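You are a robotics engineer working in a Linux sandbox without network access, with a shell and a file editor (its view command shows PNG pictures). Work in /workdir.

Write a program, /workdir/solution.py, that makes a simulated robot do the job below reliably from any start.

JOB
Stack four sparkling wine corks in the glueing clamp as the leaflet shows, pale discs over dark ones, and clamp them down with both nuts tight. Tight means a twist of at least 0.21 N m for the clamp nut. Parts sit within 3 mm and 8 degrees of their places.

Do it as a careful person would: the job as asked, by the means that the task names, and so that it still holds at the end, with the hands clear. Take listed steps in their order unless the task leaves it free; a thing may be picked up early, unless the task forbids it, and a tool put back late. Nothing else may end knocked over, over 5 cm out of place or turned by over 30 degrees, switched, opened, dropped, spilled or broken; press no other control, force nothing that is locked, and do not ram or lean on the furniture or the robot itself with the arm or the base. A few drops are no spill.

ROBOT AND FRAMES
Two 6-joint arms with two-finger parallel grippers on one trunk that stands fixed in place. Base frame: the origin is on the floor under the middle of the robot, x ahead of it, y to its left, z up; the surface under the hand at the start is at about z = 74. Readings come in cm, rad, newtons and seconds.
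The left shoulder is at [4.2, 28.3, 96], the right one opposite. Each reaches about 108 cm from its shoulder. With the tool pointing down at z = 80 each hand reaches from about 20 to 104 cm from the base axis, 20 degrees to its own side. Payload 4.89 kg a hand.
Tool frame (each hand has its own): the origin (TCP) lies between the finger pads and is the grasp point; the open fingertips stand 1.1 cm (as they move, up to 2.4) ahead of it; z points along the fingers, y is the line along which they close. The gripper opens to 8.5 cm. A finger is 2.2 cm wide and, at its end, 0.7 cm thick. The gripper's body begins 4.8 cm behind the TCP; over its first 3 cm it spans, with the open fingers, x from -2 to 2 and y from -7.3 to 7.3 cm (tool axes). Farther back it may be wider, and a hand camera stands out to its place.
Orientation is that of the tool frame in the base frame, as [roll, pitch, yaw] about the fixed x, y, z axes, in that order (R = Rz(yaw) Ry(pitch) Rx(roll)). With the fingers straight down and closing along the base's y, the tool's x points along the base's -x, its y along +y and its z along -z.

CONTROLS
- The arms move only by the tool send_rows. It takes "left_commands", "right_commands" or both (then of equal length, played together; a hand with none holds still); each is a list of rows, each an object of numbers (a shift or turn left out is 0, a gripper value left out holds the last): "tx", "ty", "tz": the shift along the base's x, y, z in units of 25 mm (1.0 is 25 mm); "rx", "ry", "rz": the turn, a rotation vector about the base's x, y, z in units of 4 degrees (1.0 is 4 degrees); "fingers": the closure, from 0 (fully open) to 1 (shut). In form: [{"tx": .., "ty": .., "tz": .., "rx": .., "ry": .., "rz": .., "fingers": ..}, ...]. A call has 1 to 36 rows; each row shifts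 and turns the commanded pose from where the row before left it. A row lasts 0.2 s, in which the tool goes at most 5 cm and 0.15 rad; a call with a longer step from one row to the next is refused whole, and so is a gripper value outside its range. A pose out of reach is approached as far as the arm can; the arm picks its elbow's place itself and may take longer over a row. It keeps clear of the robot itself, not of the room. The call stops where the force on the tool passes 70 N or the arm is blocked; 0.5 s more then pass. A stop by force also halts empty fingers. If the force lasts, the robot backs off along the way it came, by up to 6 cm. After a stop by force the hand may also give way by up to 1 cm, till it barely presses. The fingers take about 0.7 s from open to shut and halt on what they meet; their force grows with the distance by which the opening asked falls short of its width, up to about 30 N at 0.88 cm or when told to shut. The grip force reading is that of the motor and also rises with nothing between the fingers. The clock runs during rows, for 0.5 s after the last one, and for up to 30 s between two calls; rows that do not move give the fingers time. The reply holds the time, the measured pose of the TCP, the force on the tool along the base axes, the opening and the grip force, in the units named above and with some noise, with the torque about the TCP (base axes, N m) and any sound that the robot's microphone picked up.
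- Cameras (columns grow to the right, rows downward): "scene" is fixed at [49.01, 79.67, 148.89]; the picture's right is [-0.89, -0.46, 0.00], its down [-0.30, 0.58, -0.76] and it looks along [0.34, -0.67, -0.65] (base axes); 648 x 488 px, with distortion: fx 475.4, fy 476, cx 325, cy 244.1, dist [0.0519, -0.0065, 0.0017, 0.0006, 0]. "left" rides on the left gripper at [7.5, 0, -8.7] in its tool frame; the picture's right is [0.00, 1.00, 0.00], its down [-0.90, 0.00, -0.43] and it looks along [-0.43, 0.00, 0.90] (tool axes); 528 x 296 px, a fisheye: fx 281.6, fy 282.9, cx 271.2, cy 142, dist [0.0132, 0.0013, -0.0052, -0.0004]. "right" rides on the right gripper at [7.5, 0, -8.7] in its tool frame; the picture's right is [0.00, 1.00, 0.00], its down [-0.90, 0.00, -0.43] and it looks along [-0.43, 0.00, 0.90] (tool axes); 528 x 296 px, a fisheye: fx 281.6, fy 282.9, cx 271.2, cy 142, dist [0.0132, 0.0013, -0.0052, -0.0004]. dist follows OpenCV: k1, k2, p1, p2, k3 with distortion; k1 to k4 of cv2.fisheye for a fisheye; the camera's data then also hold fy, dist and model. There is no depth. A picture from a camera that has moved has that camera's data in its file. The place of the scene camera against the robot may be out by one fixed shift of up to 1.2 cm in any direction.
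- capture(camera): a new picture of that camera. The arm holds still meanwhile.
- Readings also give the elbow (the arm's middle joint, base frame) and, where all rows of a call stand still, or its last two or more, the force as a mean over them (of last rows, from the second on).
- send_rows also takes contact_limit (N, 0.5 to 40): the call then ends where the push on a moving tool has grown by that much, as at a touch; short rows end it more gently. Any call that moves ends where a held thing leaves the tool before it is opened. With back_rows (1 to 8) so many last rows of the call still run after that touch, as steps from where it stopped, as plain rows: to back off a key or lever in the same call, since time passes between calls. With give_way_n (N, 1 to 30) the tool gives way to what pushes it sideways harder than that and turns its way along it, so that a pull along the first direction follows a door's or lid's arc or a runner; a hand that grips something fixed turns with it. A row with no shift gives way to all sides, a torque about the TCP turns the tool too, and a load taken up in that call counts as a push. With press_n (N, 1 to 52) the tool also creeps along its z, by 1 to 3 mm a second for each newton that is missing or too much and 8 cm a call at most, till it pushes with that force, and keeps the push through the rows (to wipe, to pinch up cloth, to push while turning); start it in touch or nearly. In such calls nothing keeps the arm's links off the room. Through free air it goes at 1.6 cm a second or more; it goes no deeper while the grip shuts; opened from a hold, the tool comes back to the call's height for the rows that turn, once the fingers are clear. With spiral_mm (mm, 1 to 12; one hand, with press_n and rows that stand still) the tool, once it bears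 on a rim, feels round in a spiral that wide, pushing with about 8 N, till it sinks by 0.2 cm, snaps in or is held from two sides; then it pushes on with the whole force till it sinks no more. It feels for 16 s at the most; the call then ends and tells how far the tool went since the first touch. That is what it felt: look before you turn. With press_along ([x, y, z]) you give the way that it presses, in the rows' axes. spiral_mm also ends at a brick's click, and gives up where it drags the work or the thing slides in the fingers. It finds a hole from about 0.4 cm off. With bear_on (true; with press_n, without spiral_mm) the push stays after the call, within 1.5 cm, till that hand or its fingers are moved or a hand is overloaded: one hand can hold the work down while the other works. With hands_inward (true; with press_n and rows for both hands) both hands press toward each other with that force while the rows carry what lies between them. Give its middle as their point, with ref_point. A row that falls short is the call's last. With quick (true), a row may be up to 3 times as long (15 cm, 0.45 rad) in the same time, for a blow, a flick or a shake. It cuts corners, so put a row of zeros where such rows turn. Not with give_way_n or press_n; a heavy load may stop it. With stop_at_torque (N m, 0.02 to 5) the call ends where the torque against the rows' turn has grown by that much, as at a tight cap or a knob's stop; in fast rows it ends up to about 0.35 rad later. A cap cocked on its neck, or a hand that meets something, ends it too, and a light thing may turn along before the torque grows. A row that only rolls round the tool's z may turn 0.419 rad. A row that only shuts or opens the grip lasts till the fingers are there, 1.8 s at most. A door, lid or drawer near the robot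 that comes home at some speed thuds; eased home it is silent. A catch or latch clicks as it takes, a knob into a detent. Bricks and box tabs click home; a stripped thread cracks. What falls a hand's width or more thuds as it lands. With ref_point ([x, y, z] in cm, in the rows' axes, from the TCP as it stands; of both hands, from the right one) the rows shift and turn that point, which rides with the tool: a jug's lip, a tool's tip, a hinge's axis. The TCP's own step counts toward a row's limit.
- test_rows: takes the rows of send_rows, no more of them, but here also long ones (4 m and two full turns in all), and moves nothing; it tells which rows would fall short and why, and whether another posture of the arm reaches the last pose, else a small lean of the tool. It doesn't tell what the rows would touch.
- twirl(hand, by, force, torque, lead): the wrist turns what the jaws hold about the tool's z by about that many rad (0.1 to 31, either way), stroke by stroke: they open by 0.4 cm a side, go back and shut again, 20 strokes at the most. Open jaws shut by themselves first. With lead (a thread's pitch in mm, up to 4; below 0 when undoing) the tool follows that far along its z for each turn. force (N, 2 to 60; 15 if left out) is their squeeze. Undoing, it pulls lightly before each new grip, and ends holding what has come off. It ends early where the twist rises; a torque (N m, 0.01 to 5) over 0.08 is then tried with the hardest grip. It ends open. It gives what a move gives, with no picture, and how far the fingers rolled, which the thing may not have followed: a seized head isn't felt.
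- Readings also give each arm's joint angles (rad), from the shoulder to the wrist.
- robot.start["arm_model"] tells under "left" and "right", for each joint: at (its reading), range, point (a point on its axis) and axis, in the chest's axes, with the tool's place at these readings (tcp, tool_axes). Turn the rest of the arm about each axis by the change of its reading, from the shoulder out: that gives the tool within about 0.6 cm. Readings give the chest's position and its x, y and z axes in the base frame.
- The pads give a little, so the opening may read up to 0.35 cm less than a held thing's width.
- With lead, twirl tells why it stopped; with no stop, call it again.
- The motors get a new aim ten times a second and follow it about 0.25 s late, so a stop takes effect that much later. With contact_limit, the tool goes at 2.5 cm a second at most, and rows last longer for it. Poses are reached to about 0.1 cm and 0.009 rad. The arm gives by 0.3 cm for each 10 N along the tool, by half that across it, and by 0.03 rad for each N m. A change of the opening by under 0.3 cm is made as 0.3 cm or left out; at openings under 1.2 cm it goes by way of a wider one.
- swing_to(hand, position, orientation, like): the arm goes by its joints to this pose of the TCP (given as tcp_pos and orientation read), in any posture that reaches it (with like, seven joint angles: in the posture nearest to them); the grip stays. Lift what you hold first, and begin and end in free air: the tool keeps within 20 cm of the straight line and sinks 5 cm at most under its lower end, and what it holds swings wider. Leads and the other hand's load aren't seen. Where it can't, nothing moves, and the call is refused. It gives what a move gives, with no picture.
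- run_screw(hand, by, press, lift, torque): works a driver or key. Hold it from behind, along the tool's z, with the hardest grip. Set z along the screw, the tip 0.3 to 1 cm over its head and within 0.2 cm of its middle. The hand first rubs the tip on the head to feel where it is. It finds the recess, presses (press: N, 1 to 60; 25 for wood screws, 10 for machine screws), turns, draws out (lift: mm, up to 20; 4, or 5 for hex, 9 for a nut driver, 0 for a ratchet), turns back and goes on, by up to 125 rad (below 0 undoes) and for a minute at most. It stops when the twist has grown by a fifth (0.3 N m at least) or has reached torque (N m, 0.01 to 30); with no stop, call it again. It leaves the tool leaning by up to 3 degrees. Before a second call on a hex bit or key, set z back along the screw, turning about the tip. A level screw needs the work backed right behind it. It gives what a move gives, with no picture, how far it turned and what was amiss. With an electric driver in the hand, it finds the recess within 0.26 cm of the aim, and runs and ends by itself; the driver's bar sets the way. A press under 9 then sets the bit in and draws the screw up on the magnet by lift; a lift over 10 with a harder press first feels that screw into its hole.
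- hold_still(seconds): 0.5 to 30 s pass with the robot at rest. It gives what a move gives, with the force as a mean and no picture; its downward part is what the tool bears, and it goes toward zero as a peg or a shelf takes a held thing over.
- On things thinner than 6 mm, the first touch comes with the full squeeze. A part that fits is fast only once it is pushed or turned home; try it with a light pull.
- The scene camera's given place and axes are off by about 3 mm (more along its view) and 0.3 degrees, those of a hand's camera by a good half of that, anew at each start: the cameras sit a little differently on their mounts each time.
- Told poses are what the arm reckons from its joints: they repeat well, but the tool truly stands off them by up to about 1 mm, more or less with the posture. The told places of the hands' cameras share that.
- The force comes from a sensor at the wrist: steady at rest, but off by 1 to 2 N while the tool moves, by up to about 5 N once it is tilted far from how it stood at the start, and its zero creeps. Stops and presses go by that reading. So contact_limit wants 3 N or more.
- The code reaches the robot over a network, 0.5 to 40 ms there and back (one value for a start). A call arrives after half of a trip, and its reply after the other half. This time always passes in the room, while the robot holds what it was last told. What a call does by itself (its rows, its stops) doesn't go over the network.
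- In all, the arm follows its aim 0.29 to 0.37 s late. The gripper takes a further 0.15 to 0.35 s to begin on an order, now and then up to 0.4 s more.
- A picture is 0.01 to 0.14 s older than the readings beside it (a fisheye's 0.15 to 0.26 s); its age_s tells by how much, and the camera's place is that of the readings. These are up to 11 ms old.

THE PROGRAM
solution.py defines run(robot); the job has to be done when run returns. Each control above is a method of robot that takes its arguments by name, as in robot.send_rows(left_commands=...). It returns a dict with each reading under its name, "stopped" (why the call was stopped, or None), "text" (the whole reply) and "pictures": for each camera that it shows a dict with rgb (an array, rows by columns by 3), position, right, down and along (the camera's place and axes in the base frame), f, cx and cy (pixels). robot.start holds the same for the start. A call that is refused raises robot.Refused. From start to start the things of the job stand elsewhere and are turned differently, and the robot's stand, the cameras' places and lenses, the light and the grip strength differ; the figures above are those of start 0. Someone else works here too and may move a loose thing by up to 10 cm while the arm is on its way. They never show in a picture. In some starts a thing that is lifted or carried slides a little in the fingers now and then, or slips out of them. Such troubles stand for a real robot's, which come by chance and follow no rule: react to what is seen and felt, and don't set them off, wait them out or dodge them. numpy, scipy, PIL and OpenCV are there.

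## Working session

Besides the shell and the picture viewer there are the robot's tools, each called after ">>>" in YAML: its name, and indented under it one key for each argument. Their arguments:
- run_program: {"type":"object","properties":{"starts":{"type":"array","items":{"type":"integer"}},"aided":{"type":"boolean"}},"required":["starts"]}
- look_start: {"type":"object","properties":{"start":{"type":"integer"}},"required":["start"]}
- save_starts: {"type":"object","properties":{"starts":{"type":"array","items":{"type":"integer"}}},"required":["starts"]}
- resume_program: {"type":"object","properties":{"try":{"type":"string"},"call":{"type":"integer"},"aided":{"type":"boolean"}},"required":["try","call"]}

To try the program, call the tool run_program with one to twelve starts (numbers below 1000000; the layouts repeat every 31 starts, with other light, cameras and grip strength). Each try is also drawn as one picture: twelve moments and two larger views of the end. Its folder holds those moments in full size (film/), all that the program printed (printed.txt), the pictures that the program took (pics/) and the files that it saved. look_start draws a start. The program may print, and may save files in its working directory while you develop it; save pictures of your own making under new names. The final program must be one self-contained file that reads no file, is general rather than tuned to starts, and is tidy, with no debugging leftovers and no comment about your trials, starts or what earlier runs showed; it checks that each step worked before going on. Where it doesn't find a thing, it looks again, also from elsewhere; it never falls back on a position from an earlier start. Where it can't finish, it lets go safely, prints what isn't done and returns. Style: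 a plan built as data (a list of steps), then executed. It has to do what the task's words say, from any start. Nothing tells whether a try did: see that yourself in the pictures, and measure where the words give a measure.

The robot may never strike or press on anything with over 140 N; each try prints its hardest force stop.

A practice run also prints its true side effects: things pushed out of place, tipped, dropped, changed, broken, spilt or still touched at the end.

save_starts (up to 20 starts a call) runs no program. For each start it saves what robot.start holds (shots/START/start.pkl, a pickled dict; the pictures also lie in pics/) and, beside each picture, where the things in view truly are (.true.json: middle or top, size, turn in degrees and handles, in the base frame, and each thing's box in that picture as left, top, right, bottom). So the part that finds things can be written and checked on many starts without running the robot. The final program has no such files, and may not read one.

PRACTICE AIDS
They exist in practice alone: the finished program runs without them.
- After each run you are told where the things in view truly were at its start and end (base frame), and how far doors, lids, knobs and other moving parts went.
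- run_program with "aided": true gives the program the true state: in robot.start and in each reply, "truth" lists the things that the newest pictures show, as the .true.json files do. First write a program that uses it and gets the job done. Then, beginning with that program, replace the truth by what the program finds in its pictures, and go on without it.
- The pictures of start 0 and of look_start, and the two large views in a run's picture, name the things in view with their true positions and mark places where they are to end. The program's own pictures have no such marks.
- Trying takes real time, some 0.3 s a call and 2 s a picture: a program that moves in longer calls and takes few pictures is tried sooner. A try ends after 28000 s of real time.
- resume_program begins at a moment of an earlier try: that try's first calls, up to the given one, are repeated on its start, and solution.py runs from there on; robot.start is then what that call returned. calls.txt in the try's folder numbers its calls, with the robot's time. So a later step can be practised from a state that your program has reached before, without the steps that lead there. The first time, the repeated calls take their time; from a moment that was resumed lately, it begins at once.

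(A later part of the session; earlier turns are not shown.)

>>> run_program:
  starts: [218,220,225,226,227,229,233,234,235,242,245,246]
  aided: false

```text
start 218: the program ran to its end; ended at 1300 s after 482 calls; force stops 0; side effects: none; picture: runs/046_start218/film.png
truly, at the start (base frame, cm): clamp base middle [77.4, 7.1, 79.5], turned -95.0 degrees; cork body middle [80.4, 31.5, 76.2], turned -104.0 degrees; dark cork disc middle [83.6, -13.8, 76.1], turned -66.0 degrees; pale cork disc middle [77.8, -16.3, 76.1], turned -66.0 degrees; press pad middle [89.6, 9.7, 75.2], turned -113.0 degrees; cork body middle [82.1, 38.5, 76.2], turned -104.0 degrees; dark cork disc middle [85.9, -18.9, 76.1], turned -66.0 degrees; pale cork disc middle [80.0, -21.5, 76.1], turned -66.0 degrees; press pad middle [64.9, -20.2, 75.2], turned -158.0 degrees; cork body middle [73.7, 33.1, 76.2], turned -104.0 degrees; dark cork disc middle [88.1, -24.1, 76.1], turned -66.0 degrees; pale cork disc middle [82.2, -26.6, 76.1], turned -66.0 degrees; press pad middle [86.4, -2.2, 75.2], turned 107.0 degrees; cork body middle [75.5, 40.1, 76.2], turned -104.0 degrees; dark cork disc middle [90.3, -29.2, 76.1], turned -66.0 degrees; pale cork disc middle [84.5, -31.7, 76.1], turned -66.0 degrees
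truly, at the end (base frame, cm): clamp base middle [77.4, 7.1, 79.5], turned -95.0 degrees; cork body middle [76.7, -1.3, 77.2], turned -109.0 degrees; dark cork disc middle [78.2, 15.5, 79.3], turned -72.0 degrees; pale cork disc middle [77.7, 9.9, 79.9], turned -73.0 degrees; press pad middle [78.2, 15.5, 81.4], turned -117.0 degrees; cork body middle [77.7, 9.9, 77.2], turned -110.0 degrees; dark cork disc middle [77.7, 9.9, 79.3], turned -75.0 degrees; pale cork disc middle [77.2, 4.4, 79.8], turned -73.0 degrees; press pad middle [77.2, 4.4, 81.3], turned -153.0 degrees; cork body middle [77.2, 4.3, 77.2], turned -111.0 degrees; dark cork disc middle [77.2, 4.3, 79.3], turned -73.0 degrees; pale cork disc middle [76.7, -1.2, 79.8], turned -73.0 degrees; press pad middle [76.8, -1.2, 81.3], turned 114.0 degrees; cork body middle [78.2, 15.5, 77.2], turned -109.0 degrees; dark cork disc middle [76.7, -1.3, 79.3], turned -74.0 degrees; pale cork disc middle [78.2, 15.5, 79.9], turned 40.0 degrees
put a pad into cage 3: the pad is not where it was
Done: four corks are stacked and both nuts are tight.

start 220: the program ran to its end; ended at 1170 s after 416 calls; force stops 0; side effects: none; picture: runs/046_start220/film.png
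truly, at the start (base frame, cm): clamp base middle [79.7, 9.4, 79.5], turned -81.0 degrees; cork body middle [76.8, 41.8, 76.2], turned -84.0 degrees; dark cork disc middle [78.2, -16.3, 76.1], turned -91.0 degrees; pale cork disc middle [71.8, -16.1, 76.1], turned -91.0 degrees; press pad middle [95.1, -10.5, 75.2], turned 137.0 degrees; cork body middle [76.1, 49.0, 76.2], turned -84.0 degrees; dark cork disc middle [78.0, -21.8, 76.1], turned -91.0 degrees; pale cork disc middle [71.6, -21.7, 76.1], turned -91.0 degrees; press pad middle [89.5, -2.1, 75.2], turned 98.0 degrees; cork body middle [70.1, 41.2, 76.2], turned -84.0 degrees; dark cork disc middle [77.9, -27.4, 76.1], turned -91.0 degrees; pale cork disc middle [71.5, -27.3, 76.1], turned -91.0 degrees; press pad middle [85.8, -18.6, 75.2], turned -171.0 degrees; cork body middle [69.4, 48.3, 76.2], turned -84.0 degrees; dark cork disc middle [77.7, -33.0, 76.1], turned -91.0 degrees; pale cork disc middle [71.3, -32.9, 76.1], turned -91.0 degrees
truly, at the end (base frame, cm): clamp base middle [79.7, 9.4, 79.5], turned -81.0 degrees; cork body middle [81.1, 1.0, 77.2], turned -85.0 degrees; dark cork disc middle [78.4, 17.7, 79.3], turned -100.0 degrees; pale cork disc middle [78.4, 17.6, 79.8], turned -94.0 degrees; press pad middle [80.2, 6.6, 81.4], turned -144.0 degrees; cork body middle [79.3, 12.1, 77.2], turned -85.0 degrees; dark cork disc middle [80.1, 6.6, 79.3], turned -93.0 degrees; pale cork disc middle [80.1, 6.6, 79.9], turned -92.0 degrees; press pad middle [78.4, 17.6, 81.3], turned 47.0 degrees; cork body middle [80.1, 6.6, 77.2], turned -85.0 degrees; dark cork disc middle [81.0, 1.1, 79.3], turned -93.0 degrees; pale cork disc middle [81.1, 1.1, 79.9], turned -93.0 degrees; press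 pad middle [81.1, 1.1, 81.4], turned -171.0 degrees; cork body middle [78.4, 17.6, 77.2], turned -85.0 degrees; dark cork disc middle [79.3, 12.1, 79.3], turned 150.0 degrees; pale cork disc middle [79.3, 12.1, 79.9], turned 149.0 degrees
Done: four corks are stacked and both nuts are tight.

start 225: the program ran to its end; ended at 1317 s after 481 calls; force stops 0; side effects: none; picture: runs/046_start225/film.png
truly, at the start (base frame, cm): clamp base middle [82.3, 11.1, 79.5], turned -90.0 degrees; cork body middle [83.8, 45.1, 76.2], turned -66.0 degrees; dark cork disc middle [76.1, -11.4, 76.1], turned -83.0 degrees; pale cork disc middle [69.7, -12.1, 76.1], turned -83.0 degrees; press pad middle [92.5, 12.1, 75.2], turned -135.0 degrees; cork body middle [80.8, 51.6, 76.2], turned -66.0 degrees; dark cork disc middle [76.8, -16.9, 76.1], turned -83.0 degrees; pale cork disc middle [70.4, -17.7, 76.1], turned -83.0 degrees; press pad middle [69.2, 7.6, 75.2], turned 3.0 degrees; cork body middle [77.6, 42.3, 76.2], turned -66.0 degrees; dark cork disc middle [77.5, -22.5, 76.1], turned -83.0 degrees; pale cork disc middle [71.1, -23.3, 76.1], turned -83.0 degrees; press pad middle [73.6, -41.9, 75.2], turned 171.0 degrees; cork body middle [74.6, 48.8, 76.2], turned -66.0 degrees; dark cork disc middle [78.1, -28.0, 76.1], turned -83.0 degrees; pale cork disc middle [71.8, -28.8, 76.1], turned -83.0 degrees
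truly, at the end (base frame, cm): clamp base middle [82.2, 11.2, 79.5], turned -89.0 degrees; cork body middle [82.2, 8.4, 77.2], turned -65.0 degrees; dark cork disc middle [82.1, 19.6, 79.3], turned -83.0 degrees; pale cork disc middle [82.2, 19.6, 79.9], turned -82.0 degrees; press pad middle [82.2, 19.6, 81.4], turned -144.0 degrees; cork body middle [82.2, 13.9, 77.2], turned -63.0 degrees; dark cork disc middle [82.2, 14.0, 79.3], turned -91.0 degrees; pale cork disc middle [82.2, 14.0, 79.9], turned -83.0 degrees; press pad middle [82.2, 13.9, 81.3], turned 3.0 degrees; cork body middle [82.3, 2.8, 77.2], turned -66.0 degrees; dark cork disc middle [82.3, 8.4, 79.3], turned -90.0 degrees; pale cork disc middle [82.3, 8.4, 79.8], turned -82.0 degrees; press pad middle [82.3, 8.3, 81.3], turned 1.0 degrees; cork body middle [82.1, 19.6, 77.2], turned -115.0 degrees; dark cork disc middle [82.3, 2.8, 79.3], turned -82.0 degrees; pale cork disc middle [82.4, 2.8, 79.8], turned -82.0 degrees
put a body into cage 1: the body is not where it was
Done: four corks are stacked and both nuts are tight.

start 226: the program ran to its end; ended at 1272 s after 464 calls; force stops 0; side effects: none; picture: runs/046_start226/film.png
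truly, at the start (base frame, cm): clamp base middle [79.6, 7.2, 79.5], turned -177.0 degrees; cork body middle [86.1, 40.8, 76.2], turned -72.0 degrees; dark cork disc middle [81.6, -16.7, 76.1], turned -106.0 degrees; pale cork disc middle [75.5, -14.9, 76.1], turned -106.0 degrees; press pad middle [89.0, 16.3, 75.2], turned -66.0 degrees; cork body middle [83.8, 47.6, 76.2], turned -72.0 degrees; dark cork disc middle [80.0, -22.1, 76.1], turned -106.0 degrees; pale cork disc middle [73.9, -20.2, 76.1], turned -106.0 degrees; press pad middle [76.2, -2.9, 75.2], turned 175.0 degrees; cork body middle [79.6, 38.7, 76.2], turned -72.0 degrees; dark cork disc middle [78.4, -27.4, 76.1], turned -106.0 degrees; pale cork disc middle [72.3, -25.6, 76.1], turned -106.0 degrees; press pad middle [85.7, -43.8, 75.2], turned 175.0 degrees; cork body middle [77.4, 45.5, 76.2], turned -72.0 degrees; dark cork disc middle [76.9, -32.8, 76.1], turned -106.0 degrees; pale cork disc middle [70.7, -31.0, 76.1], turned -106.0 degrees
truly, at the end (base frame, cm): clamp base middle [78.3, 6.9, 79.5], turned -157.0 degrees; cork body middle [80.9, 8.0, 77.2], turned -67.0 degrees; dark cork disc middle [80.9, 8.0, 79.3], turned -102.0 degrees; pale cork disc middle [86.0, 10.2, 79.9], turned -103.0 degrees; press pad middle [86.0, 10.3, 81.4], turned -63.0 degrees; cork body middle [86.0, 10.2, 77.2], turned -68.0 degrees; dark cork disc middle [75.7, 5.8, 79.3], turned -102.0 degrees; pale cork disc middle [75.8, 5.8, 79.8], turned -102.0 degrees; press pad middle [80.9, 8.0, 81.4], turned 178.0 degrees; cork body middle [70.6, 3.6, 77.2], turned -68.0 degrees; dark cork disc middle [70.6, 3.6, 79.3], turned -102.0 degrees; pale cork disc middle [70.6, 3.6, 79.8], turned -102.0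 degrees; press pad middle [70.6, 3.6, 81.3], turned -91.0 degrees; cork body middle [75.7, 5.8, 77.2], turned -68.0 degrees; dark cork disc middle [86.0, 10.2, 79.3], turned -66.0 degrees; pale cork disc middle [80.9, 8.0, 79.9], turned -73.0 degrees
Done: four corks are stacked and both nuts are tight.

start 227: the program ran to its end; ended at 1384 s after 525 calls; force stops 0; side effects: none; picture: runs/046_start227/film.png
truly, at the start (base frame, cm): clamp base middle [84.0, 8.3, 79.5], turned 132.0 degrees; cork body middle [78.4, 40.1, 76.2], turned -100.0 degrees; dark cork disc middle [80.1, -16.1, 76.1], turned -96.0 degrees; pale cork disc middle [73.8, -15.4, 76.1], turned -96.0 degrees; press pad middle [64.5, -25.8, 75.2], turned 157.0 degrees; cork body middle [79.6, 47.2, 76.2], turned -100.0 degrees; dark cork disc middle [79.6, -21.6, 76.1], turned -96.0 degrees; pale cork disc middle [73.2, -21.0, 76.1], turned -96.0 degrees; press pad middle [66.1, -6.7, 75.2], turned -175.0 degrees; cork body middle [71.6, 41.2, 76.2], turned -100.0 degrees; dark cork disc middle [79.0, -27.2, 76.1], turned -96.0 degrees; pale cork disc middle [72.6, -26.6, 76.1], turned -96.0 degrees; press pad middle [95.5, -11.0, 75.2], turned -68.0 degrees; cork body middle [72.8, 48.3, 76.2], turned -100.0 degrees; dark cork disc middle [78.4, -32.8, 76.1], turned -96.0 degrees; pale cork disc middle [72.1, -32.1, 76.1], turned -96.0 degrees
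truly, at the end (base frame, cm): clamp base middle [82.9, 7.6, 79.5], turned 107.0 degrees; cork body middle [85.2, -0.5, 77.2], turned -104.0 degrees; dark cork disc middle [80.4, 15.7, 79.3], turned -128.0 degrees; pale cork disc middle [80.5, 15.7, 79.9], turned -91.0 degrees; press pad middle [82.0, 10.3, 81.4], turned 154.0 degrees; cork body middle [82.1, 10.3, 77.2], turned -103.0 degrees; dark cork disc middle [82.1, 10.3, 79.3], turned -109.0 degrees; pale cork disc middle [82.1, 10.3, 79.9], turned -98.0 degrees; press pad middle [80.5, 15.6, 81.4], turned -179.0 degrees; cork body middle [83.6, 4.9, 77.2], turned -104.0 degrees; dark cork disc middle [85.2, -0.4, 79.3], turned -98.0 degrees; pale cork disc middle [85.3, -0.4, 79.9], turned -99.0 degrees; press pad middle [83.7, 5.0, 81.3], turned -31.0 degrees; cork body middle [80.5, 15.7, 77.2], turned -102.0 degrees; dark cork disc middle [83.7, 5.0, 79.3], turned 151.0 degrees; pale cork disc middle [83.7, 5.0, 79.9], turned 161.0 degrees
bring the clamp within reach: the part slipped out of the fingers
Done: four corks are stacked and both nuts are tight.

start 229: the program ran to its end; ended at 1191 s after 419 calls; force stops 0; side effects: none; picture: runs/046_start229/film.png
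truly, at the start (base frame, cm): clamp base middle [82.0, 8.4, 79.5], turned 98.0 degrees; cork body middle [88.3, 32.1, 76.2], turned -94.0 degrees; dark cork disc middle [80.3, -14.0, 76.1], turned -93.0 degrees; pale cork disc middle [73.9, -13.7, 76.1], turned -93.0 degrees; press pad middle [94.3, -5.5, 75.2], turned -178.0 degrees; cork body middle [88.8, 39.3, 76.2], turned -94.0 degrees; dark cork disc middle [80.0, -19.6, 76.1], turned -93.0 degrees; pale cork disc middle [73.7, -19.3, 76.1], turned -93.0 degrees; press pad middle [66.8, -39.1, 75.2], turned -72.0 degrees; cork body middle [81.5, 32.6, 76.2], turned -94.0 degrees; dark cork disc middle [79.8, -25.2, 76.1], turned -93.0 degrees; pale cork disc middle [73.4, -24.9, 76.1], turned -93.0 degrees; press pad middle [97.7, -35.5, 75.2], turned -114.0 degrees; cork body middle [82.0, 39.8, 76.2], turned -94.0 degrees; dark cork disc middle [79.5, -30.8, 76.1], turned -93.0 degrees; pale cork disc middle [73.1, -30.5, 76.1], turned -93.0 degrees
truly, at the end (base frame, cm): clamp base middle [82.0, 8.4, 79.5], turned 98.0 degrees; cork body middle [83.1, 0.1, 77.2], turned -98.0 degrees; dark cork disc middle [80.9, 16.8, 79.3], turned -117.0 degrees; pale cork disc middle [80.9, 16.7, 79.9], turned -97.0 degrees; press pad middle [81.7, 11.2, 81.4], turned -141.0 degrees; cork body middle [81.6, 11.2, 77.2], turned -97.0 degrees; dark cork disc middle [82.4, 5.7, 79.3], turned -97.0 degrees; pale cork disc middle [81.6, 11.2, 79.9], turned -98.0 degrees; press pad middle [82.4, 5.6, 81.3], turned 136.0 degrees; cork body middle [82.4, 5.7, 77.2], turned -97.0 degrees; dark cork disc middle [83.2, 0.1, 79.3], turned -98.0 degrees; pale cork disc middle [82.4, 5.7, 79.9], turned -98.0 degrees;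 press pad middle [83.2, 0.1, 81.3], turned 26.0 degrees; cork body middle [80.8, 16.8, 77.2], turned -96.0 degrees; dark cork disc middle [81.6, 11.2, 79.3], turned 173.0 degrees; pale cork disc middle [83.2, 0.1, 79.9], turned -97.0 degrees
Done: four corks are stacked and both nuts are tight.

start 233: the program ran to its end; ended at 1347 s after 467 calls; force stops 0; side effects: none; picture: runs/046_start233/film.png
truly, at the start (base frame, cm): clamp base middle [96.9, 9.7, 79.5], turned 100.0 degrees; cork body middle [78.9, 38.7, 76.2], turned -74.0 degrees; dark cork disc middle [78.2, -13.6, 76.1], turned -81.0 degrees; pale cork disc middle [71.9, -14.6, 76.1], turned -81.0 degrees; press pad middle [78.7, 8.8, 75.2], turned -143.0 degrees; cork body middle [76.9, 45.6, 76.2], turned -74.0 degrees; dark cork disc middle [79.1, -19.1, 76.1], turned -81.0 degrees; pale cork disc middle [72.8, -20.1, 76.1], turned -81.0 degrees; press pad middle [91.4, -34.5, 75.2], turned 69.0 degrees; cork body middle [72.3, 36.9, 76.2], turned -74.0 degrees; dark cork disc middle [80.1, -24.6, 76.1], turned -81.0 degrees; pale cork disc middle [73.7, -25.7, 76.1], turned -81.0 degrees; press pad middle [92.4, -18.8, 75.2], turned -165.0 degrees; cork body middle [70.4, 43.8, 76.2], turned -74.0 degrees; dark cork disc middle [81.0, -30.1, 76.1], turned -81.0 degrees; pale cork disc middle [74.7, -31.2, 76.1], turned -81.0 degrees
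truly, at the end (base frame, cm): clamp base middle [88.4, 7.8, 79.5], turned 85.0 degrees; cork body middle [88.2, 5.0, 77.2], turned -70.0 degrees; dark cork disc middle [89.2, 16.2, 79.3], turned -78.0 degrees; pale cork disc middle [89.2, 16.2, 79.9], turned -78.0 degrees; press pad middle [89.2, 16.2, 81.4], turned -140.0 degrees; cork body middle [89.2, 16.2, 77.2], turned -70.0 degrees; dark cork disc middle [88.7, 10.6, 79.3], turned -135.0 degrees; pale cork disc middle [88.7, 10.6, 79.9], turned -79.0 degrees; press pad middle [88.2, 5.0, 81.3], turned -177.0 degrees; cork body middle [87.7, -0.6, 77.2], turned -71.0 degrees; dark cork disc middle [87.7, -0.6, 79.3], turned -77.0 degrees; pale cork disc middle [88.2, 5.0, 79.8], turned -97.0 degrees; press pad middle [87.7, -0.5, 81.3], turned -163.0 degrees; cork body middle [88.7, 10.6, 77.2], turned -71.0 degrees; dark cork disc middle [88.1, 5.0, 79.3], turned 4.0 degrees; pale cork disc middle [87.7, -0.6, 79.8], turned 23.0 degrees
Done: four corks are stacked and both nuts are tight.

start 234: the program ran to its end; ended at 1329 s after 473 calls; force stops 0; side effects: none; picture: runs/046_start234/film.png
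truly, at the start (base frame, cm): clamp base middle [87.7, 3.6, 79.5], turned 88.0 degrees; cork body middle [75.4, 37.6, 76.2], turned -117.0 degrees; dark cork disc middle [78.0, -15.4, 76.1], turned -96.0 degrees; pale cork disc middle [71.6, -14.8, 76.1], turned -96.0 degrees; press pad middle [75.4, 9.8, 75.2], turned -28.0 degrees; cork body middle [78.6, 44.0, 76.2], turned -117.0 degrees; dark cork disc middle [77.4, -21.0, 76.1], turned -96.0 degrees; pale cork disc middle [71.0, -20.4, 76.1], turned -96.0 degrees; press pad middle [63.4, -23.4, 75.2], turned 100.0 degrees; cork body middle [69.3, 40.7, 76.2], turned -117.0 degrees; dark cork disc middle [76.9, -26.6, 76.1], turned -96.0 degrees; pale cork disc middle [70.5, -26.0, 76.1], turned -96.0 degrees; press pad middle [97.2, -1.3, 75.2], turned 144.0 degrees; cork body middle [72.6, 47.1, 76.2], turned -117.0 degrees; dark cork disc middle [76.3, -32.2, 76.1], turned -96.0 degrees; pale cork disc middle [70.0, -31.5, 76.1], turned -96.0 degrees
truly, at the end (base frame, cm): clamp base middle [87.8, 3.6, 79.5], turned 88.0 degrees; cork body middle [87.7, 0.8, 77.2], turned -108.0 degrees; dark cork disc middle [88.1, 12.0, 79.3], turned -109.0 degrees; pale cork disc middle [88.1, 12.0, 79.9], turned -97.0 degrees; press pad middle [88.1, 11.9, 81.4], turned -30.0 degrees; cork body middle [87.9, 6.4, 77.2], turned -119.0 degrees; dark cork disc middle [87.9, 6.4, 79.3], turned -146.0 degrees; pale cork disc middle [87.9, 6.4, 79.9], turned -93.0 degrees; press pad middle [87.9, 6.4, 81.3], turned 97.0 degrees; cork body middle [87.5, -4.8, 77.2], turned -115.0 degrees; dark cork disc middle [87.4, -4.8, 79.3], turned -93.0 degrees; pale cork disc middle [87.5, -4.8, 79.8], turned -95.0 degrees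; press pad middle [87.7, 0.8, 81.3], turned -138.0 degrees; cork body middle [88.0, 12.0, 77.2], turned -119.0 degrees; dark cork disc middle [87.7, 0.8, 79.3], turned 23.0 degrees; pale cork disc middle [87.7, 0.8, 79.8], turned 16.0 degrees
put a body into cage 3: the fingers did not shut on the body
Done: four corks are stacked and both nuts are tight.

start 235: the program ran to its end; ended at 1194 s after 420 calls; force stops 0; side effects: none; picture: runs/046_start235/film.png
truly, at the start (base frame, cm): clamp base middle [85.7, 9.8, 79.5], turned -124.0 degrees; cork body middle [80.0, 43.7, 76.2], turned -70.0 degrees; dark cork disc middle [73.7, -13.4, 76.1], turned -96.0 degrees; pale cork disc middle [67.3, -12.7, 76.1], turned -96.0 degrees; press pad middle [64.9, -39.5, 75.2], turned -146.0 degrees; cork body middle [77.5, 50.5, 76.2], turned -70.0 degrees; dark cork disc middle [73.1, -18.9, 76.1], turned -96.0 degrees; pale cork disc middle [66.8, -18.3, 76.1], turned -96.0 degrees; press pad middle [91.4, -15.0, 75.2], turned 62.0 degrees; cork body middle [73.6, 41.4, 76.2], turned -70.0 degrees; dark cork disc middle [72.6, -24.5, 76.1], turned -96.0 degrees; pale cork disc middle [66.2, -23.8, 76.1], turned -96.0 degrees; press pad middle [84.6, -15.7, 75.2], turned 66.0 degrees; cork body middle [71.1, 48.1, 76.2], turned -70.0 degrees; dark cork disc middle [72.0, -30.1, 76.1], turned -96.0 degrees; pale cork disc middle [65.6, -29.4, 76.1], turned -96.0 degrees
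truly, at the end (base frame, cm): clamp base middle [85.7, 9.8, 79.5], turned -124.0 degrees; cork body middle [87.3, 12.1, 77.2], turned -72.0 degrees; dark cork disc middle [90.4, 16.8, 79.3], turned -100.0 degrees; pale cork disc middle [90.4, 16.8, 79.9], turned -100.0 degrees; press pad middle [87.3, 12.1, 81.4], turned -40.0 degrees; cork body middle [90.4, 16.8, 77.2], turned -72.0 degrees; dark cork disc middle [87.2, 12.2, 79.3], turned -101.0 degrees; pale cork disc middle [87.3, 12.2, 79.9], turned -100.0 degrees; press pad middle [84.2, 7.5, 81.4], turned 58.0 degrees; cork body middle [81.0, 2.9, 77.2], turned -72.0 degrees; dark cork disc middle [84.1, 7.5, 79.3], turned -107.0 degrees; pale cork disc middle [84.2, 7.5, 79.9], turned -101.0 degrees; press pad middle [90.5, 16.7, 81.3], turned 143.0 degrees; cork body middle [84.1, 7.5, 77.2], turned -74.0 degrees; dark cork disc middle [81.0, 2.9, 79.3], turned -105.0 degrees; pale cork disc middle [81.0, 2.9, 79.9], turned -101.0 degrees
Done: four corks are stacked and both nuts are tight.

start 242: the program ran to its end; ended at 1306 s after 462 calls; force stops 0; side effects: none; picture: runs/046_start242/film.png
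truly, at the start (base frame, cm): clamp base middle [91.0, 5.4, 79.5], turned -83.0 degrees; cork body middle [75.0, 40.0, 76.2], turned -108.0 degrees; dark cork disc middle [82.2, -19.2, 76.1], turned -105.0 degrees; pale cork disc middle [76.0, -17.6, 76.1], turned -105.0 degrees; press pad middle [100.3, -17.0, 75.2], turned -4.0 degrees; cork body middle [77.2, 46.9, 76.2], turned -108.0 degrees; dark cork disc middle [80.8, -24.7, 76.1], turned -105.0 degrees; pale cork disc middle [74.6, -23.0, 76.1], turned -105.0 degrees; press pad middle [63.4, -27.1, 75.2], turned 114.0 degrees; cork body middle [68.5, 42.1, 76.2], turned -108.0 degrees; dark cork disc middle [79.4, -30.1, 76.1], turned -105.0 degrees; pale cork disc middle [73.2, -28.5, 76.1], turned -105.0 degrees; press pad middle [90.7, -31.1, 75.2], turned 62.0 degrees; cork body middle [70.7, 49.0, 76.2], turned -108.0 degrees; dark cork disc middle [77.9, -35.5, 76.1], turned -105.0 degrees; pale cork disc middle [71.8, -33.9, 76.1], turned -105.0 degrees
truly, at the end (base frame, cm): clamp base middle [88.6, 5.2, 79.5], turned -93.0 degrees; cork body middle [88.1, -3.1, 77.2], turned -111.0 degrees; dark cork disc middle [88.7, 8.0, 79.3], turned -146.0 degrees; pale cork disc middle [89.0, 13.6, 79.8], turned -109.0 degrees; press pad middle [88.4, 2.4, 81.4], turned 53.0 degrees; cork body middle [88.7, 8.0, 77.2], turned -111.0 degrees; dark cork disc middle [88.1, -3.1, 79.3], turned -109.0 degrees; pale cork disc middle [88.7, 8.0, 79.9], turned -147.0 degrees; press pad middle [88.7, 8.0, 81.3], turned 111.0 degrees; cork body middle [88.4, 2.4, 77.2], turned -110.0 degrees; dark cork disc middle [88.4, 2.4, 79.3], turned -18.0 degrees; pale cork disc middle [88.4, 2.4, 79.9], turned -129.0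 degrees; press pad middle [88.1, -3.2, 81.4], turned 158.0 degrees; cork body middle [89.0, 13.6, 77.2], turned -110.0 degrees; dark cork disc middle [89.0, 13.6, 79.3], turned -109.0 degrees; pale cork disc middle [88.1, -3.1, 79.9], turned 33.0 degrees
Done: four corks are stacked and both nuts are tight.

start 245: the program ran to its end; ended at 1213 s after 443 calls; force stops 0; side effects: none; picture: runs/046_start245/film.png
truly, at the start (base frame, cm): clamp base middle [84.6, 19.4, 79.5], turned -179.0 degrees; cork body middle [79.8, 41.1, 76.2], turned -102.0 degrees; dark cork disc middle [87.6, -13.7, 76.1], turned -94.0 degrees; pale cork disc middle [81.2, -13.3, 76.1], turned -94.0 degrees; press pad middle [97.5, -35.4, 75.2], turned 130.0 degrees; cork body middle [81.3, 48.2, 76.2], turned -102.0 degrees; dark cork disc middle [87.2, -19.3, 76.1], turned -94.0 degrees; pale cork disc middle [80.8, -18.8, 76.1], turned -94.0 degrees; press pad middle [76.6, 3.3, 75.2], turned 169.0 degrees; cork body middle [73.1, 42.6, 76.2], turned -102.0 degrees; dark cork disc middle [86.8, -24.9, 76.1], turned -94.0 degrees; pale cork disc middle [80.4, -24.4, 76.1], turned -94.0 degrees; press pad middle [63.5, -22.5, 75.2], turned -58.0 degrees; cork body middle [74.7, 49.6, 76.2], turned -102.0 degrees; dark cork disc middle [86.4, -30.5, 76.1], turned -94.0 degrees; pale cork disc middle [80.0, -30.0, 76.1], turned -94.0 degrees
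truly, at the end (base frame, cm): clamp base middle [78.9, 20.0, 79.5], turned 179.0 degrees; cork body middle [81.7, 19.9, 77.2], turned -105.0 degrees; press pad middle [76.1, 20.0, 81.4], turned 168.0 degrees; dark cork disc middle [81.7, 19.9, 79.3], turned -95.0 degrees; pale cork disc middle [81.7, 19.9, 79.9], turned -86.0 degrees; press pad middle [81.7, 19.9, 81.3], turned 167.0 degrees; cork body middle [70.5, 20.1, 77.2], turned -106.0 degrees; dark cork disc middle [70.5, 20.2, 79.3], turned -94.0 degrees; pale cork disc middle [76.1, 20.0, 79.9], turned -93.0 degrees; press pad middle [70.6, 20.2, 81.4], turned -59.0 degrees; cork body middle [76.1, 20.0, 77.2], turned -104.0 degrees; dark cork disc middle [76.1, 20.0, 79.3], turned -86.0 degrees; pale cork disc middle [70.5, 20.2, 79.9], turned -93.0 degrees; clamp bar middle [79.0, 20.1, 83.1], turned -1.0 degrees; clamp nut middle [66.1, 20.2, 84.5], turned -154.0 degrees; clamp nut middle [91.7, 19.7, 84.4], turned 35.0 degrees
Done: four corks are stacked and both nuts are tight.

start 246: the program ran to its end; ended at 1185 s after 447 calls; force stops 0; side effects: none; picture: runs/046_start246/film.png
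truly, at the start (base frame, cm): clamp base middle [86.0, 20.4, 79.5], turned 170.0 degrees; cork body middle [75.3, 39.3, 76.2], turned -91.0 degrees; dark cork disc middle [80.7, -1.7, 76.1], turned -83.0 degrees; pale cork disc middle [74.4, -2.5, 76.1], turned -83.0 degrees; press pad middle [84.4, 7.2, 75.2], turned 166.0 degrees; cork body middle [75.4, 46.5, 76.2], turned -91.0 degrees; dark cork disc middle [81.4, -7.3, 76.1], turned -83.0 degrees; pale cork disc middle [75.1, -8.1, 76.1], turned -83.0 degrees; press pad middle [91.2, -0.4, 75.2], turned 162.0 degrees; cork body middle [68.5, 39.5, 76.2], turned -91.0 degrees; dark cork disc middle [82.1, -12.8, 76.1], turned -83.0 degrees; pale cork disc middle [75.7, -13.6, 76.1], turned -83.0 degrees; press pad middle [91.7, -27.1, 75.2], turned -125.0 degrees; cork body middle [68.6, 46.7, 76.2], turned -91.0 degrees; dark cork disc middle [82.8, -18.4, 76.1], turned -83.0 degrees; pale cork disc middle [76.4, -19.2, 76.1], turned -83.0 degrees
truly, at the end (base frame, cm): clamp base middle [78.8, 21.6, 79.5], turned 169.0 degrees; cork body middle [87.0, 20.0, 77.2], turned -91.0 degrees; dark cork disc middle [76.0, 22.1, 79.3], turned -83.0 degrees; pale cork disc middle [70.5, 23.2, 79.9], turned -84.0 degrees; press pad middle [81.5, 21.0, 81.4], turned 165.0 degrees; cork body middle [81.5, 21.0, 77.2], turned -93.0 degrees; dark cork disc middle [81.5, 21.0, 79.3], turned -84.0 degrees; pale cork disc middle [76.1, 22.1, 79.9], turned -83.0 degrees; press pad middle [87.0, 19.9, 81.4], turned 170.0 degrees; cork body middle [76.0, 22.1, 77.2], turned -92.0 degrees; dark cork disc middle [87.0, 19.9, 79.3], turned -63.0 degrees; pale cork disc middle [81.5, 21.0, 79.9], turned -84.0 degrees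; press pad middle [70.6, 23.3, 81.4], turned -126.0 degrees; cork body middle [70.5, 23.2, 77.2], turned -90.0 degrees; dark cork disc middle [70.5, 23.2, 79.3], turned -83.0 degrees; pale cork disc middle [87.0, 19.9, 79.9], turned -74.0 degrees
Done: four corks are stacked and both nuts are tight.
```

```bash
cd /workdir; cmp solution.py runs/046_start218/solution.py && cmp solution.py tmp/final_c.py && echo "solution.py is the file that ran"; cat runs/046_start*/printed.txt | sort | uniq -c; python3 - <<'EOF'
import cv2,glob,json,numpy as np
base={218:(77.4,7.1),220:(79.7,9.4),225:(82.2,11.2),226:(78.3,6.9),227:(82.9,7.6),229:(82,8.4),233:(88.4,7.8),234:(87.8,3.6),235:(85.7,9.8),242:(88.6,5.2),245:(78.9,20),246:(78.8,21.6)}
tiles=[]
for n in base:
    im=cv2.imread(f'runs/046_start{n}/film.png')[600:,:640]
    hsv=cv2.cvtColor(im,cv2.COLOR_BGR2HSV)
    tiles.append(cv2.putText(cv2.resize(im[:,54:586],(426,320),interpolation=cv2.INTER_AREA),str(n),(6,24),0,0.8,(0,255,255),2))
cv2.imwrite('tmp/v.png',np.vstack([np.hstack(tiles[i:i+3]) for i in range(0,12,3)]))
tiles=[]
for n in base:
    fs=sorted(glob.glob(f'runs/046_start{n}/pics/*.png'),key=lambda f:int(f.split('/')[-1].split('_')[0]))
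    pair=np.hstack([cv2.resize(cv2.imread(f),(330,185),interpolation=cv2.INTER_AREA) for f in fs[-2:]])
    tiles.append(cv2.putText(pair,str(n),(6,22),0,0.7,(0,255,255),2))
cv2.imwrite('tmp/v2.png',np.vstack([np.hstack(tiles[i:i+2]) for i in range(0,12,2)]))
EOF
```

```text
solution.py is the file that ran
     12 Done: four corks are stacked and both nuts are tight.
      1 bring the clamp within reach: the part slipped out of the fingers
      1 put a body into cage 1: the body is not where it was
      1 put a body into cage 3: the fingers did not shut on the body
      1 put a pad into cage 3: the pad is not where it was
```

View /workdir/tmp/v.png

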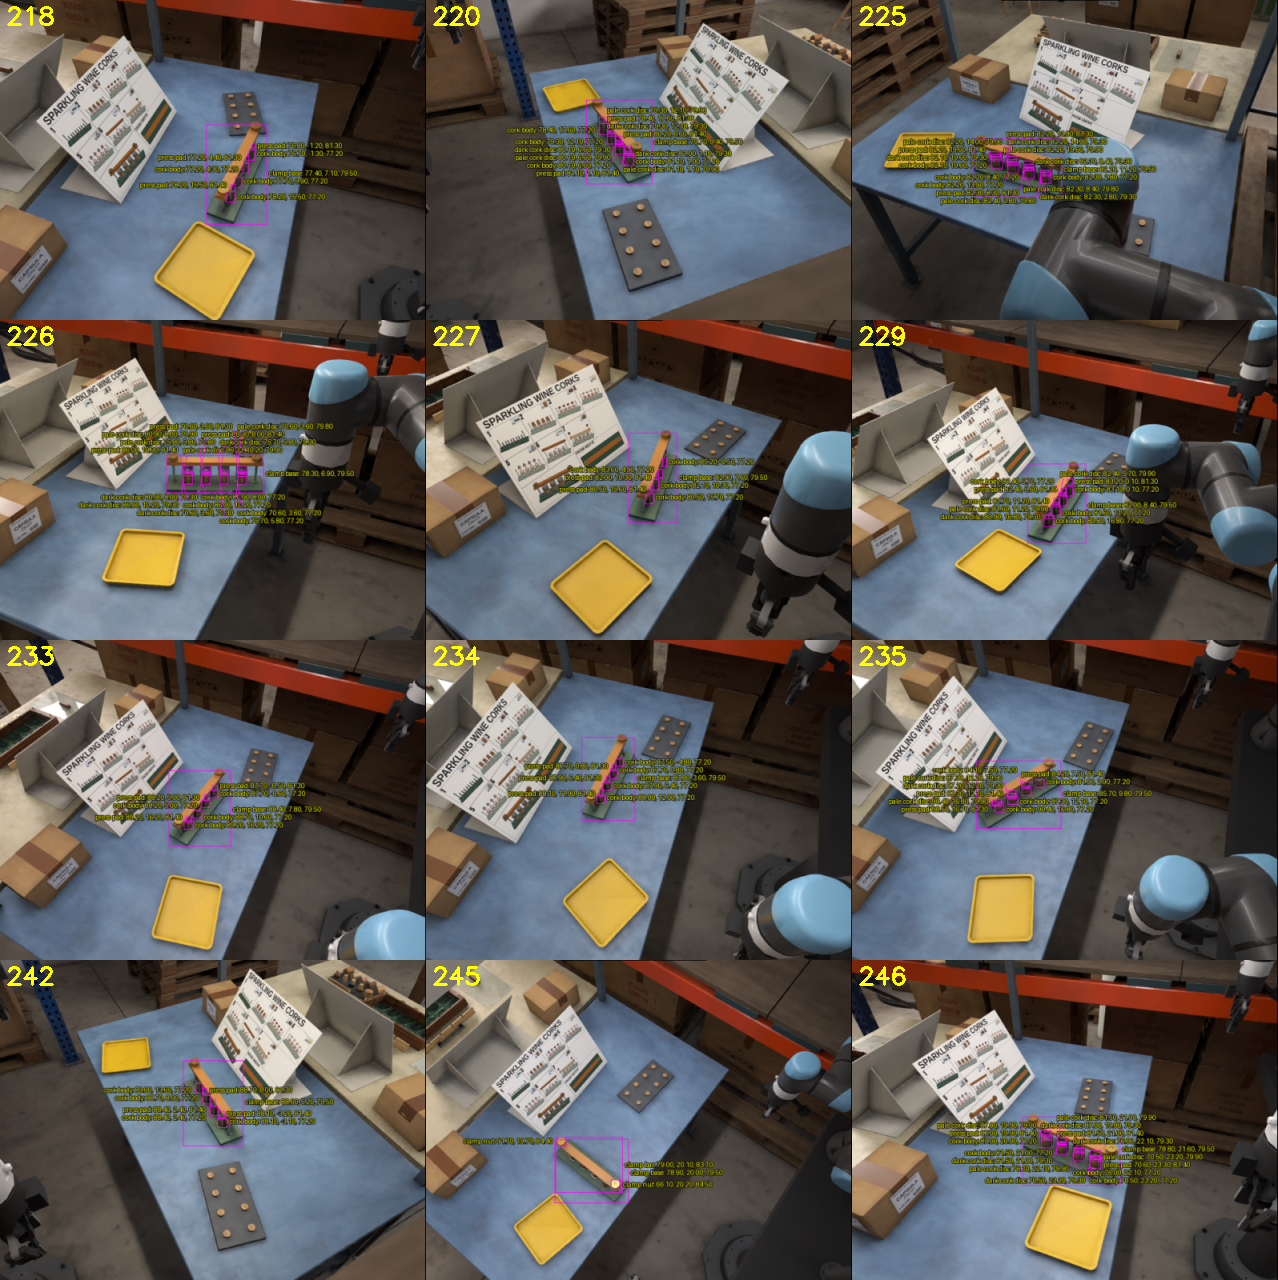

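View /workdir/tmp/v2.png

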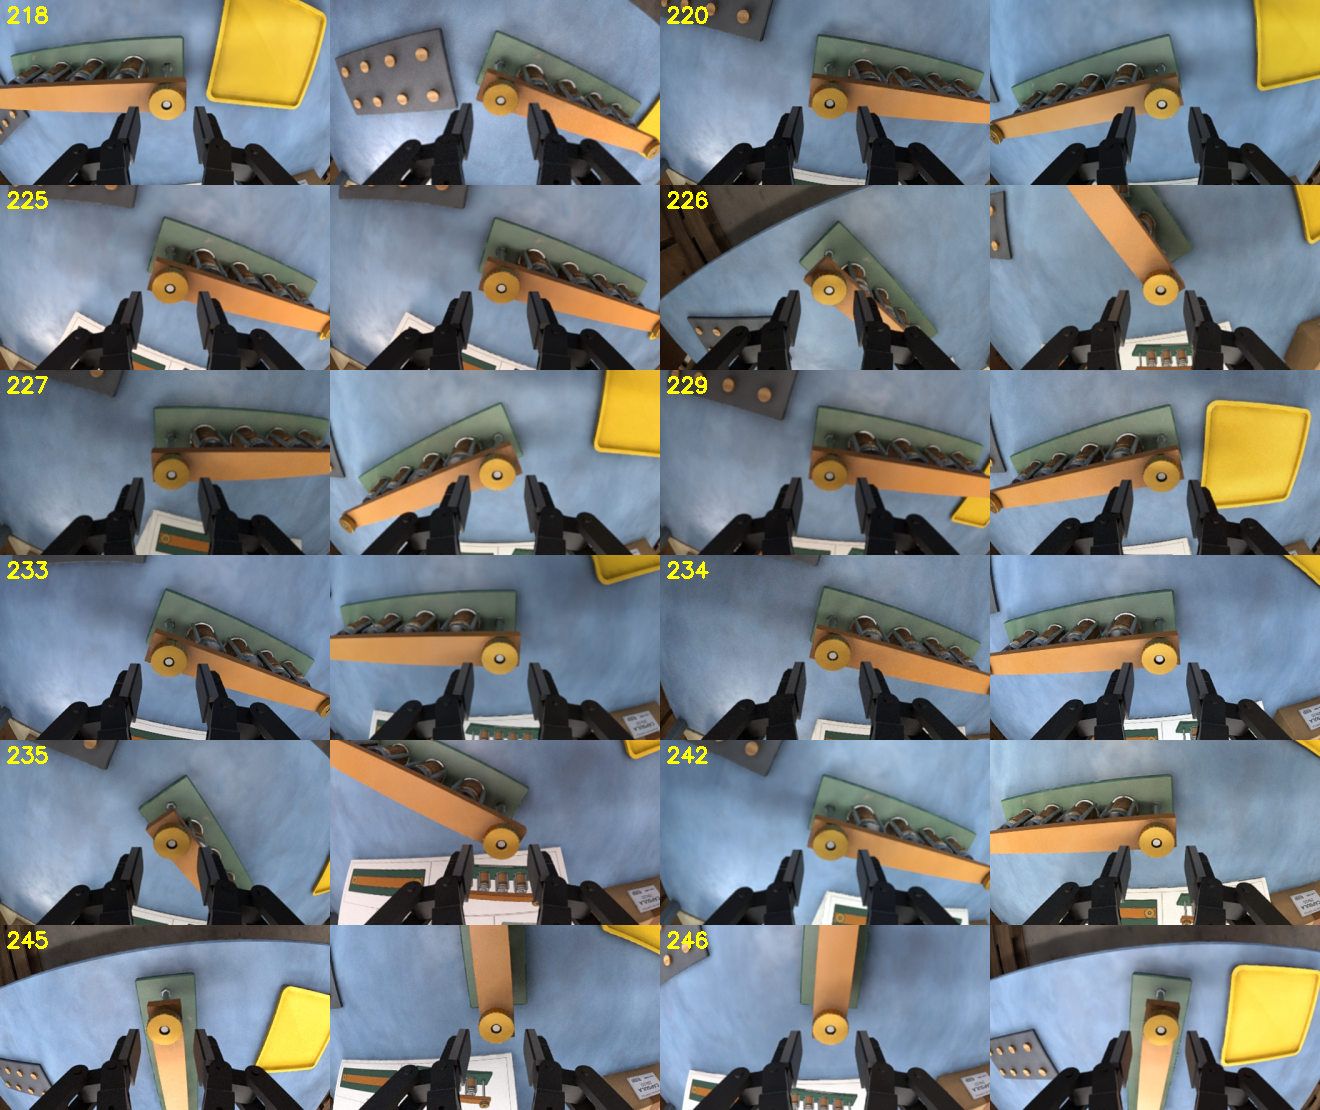

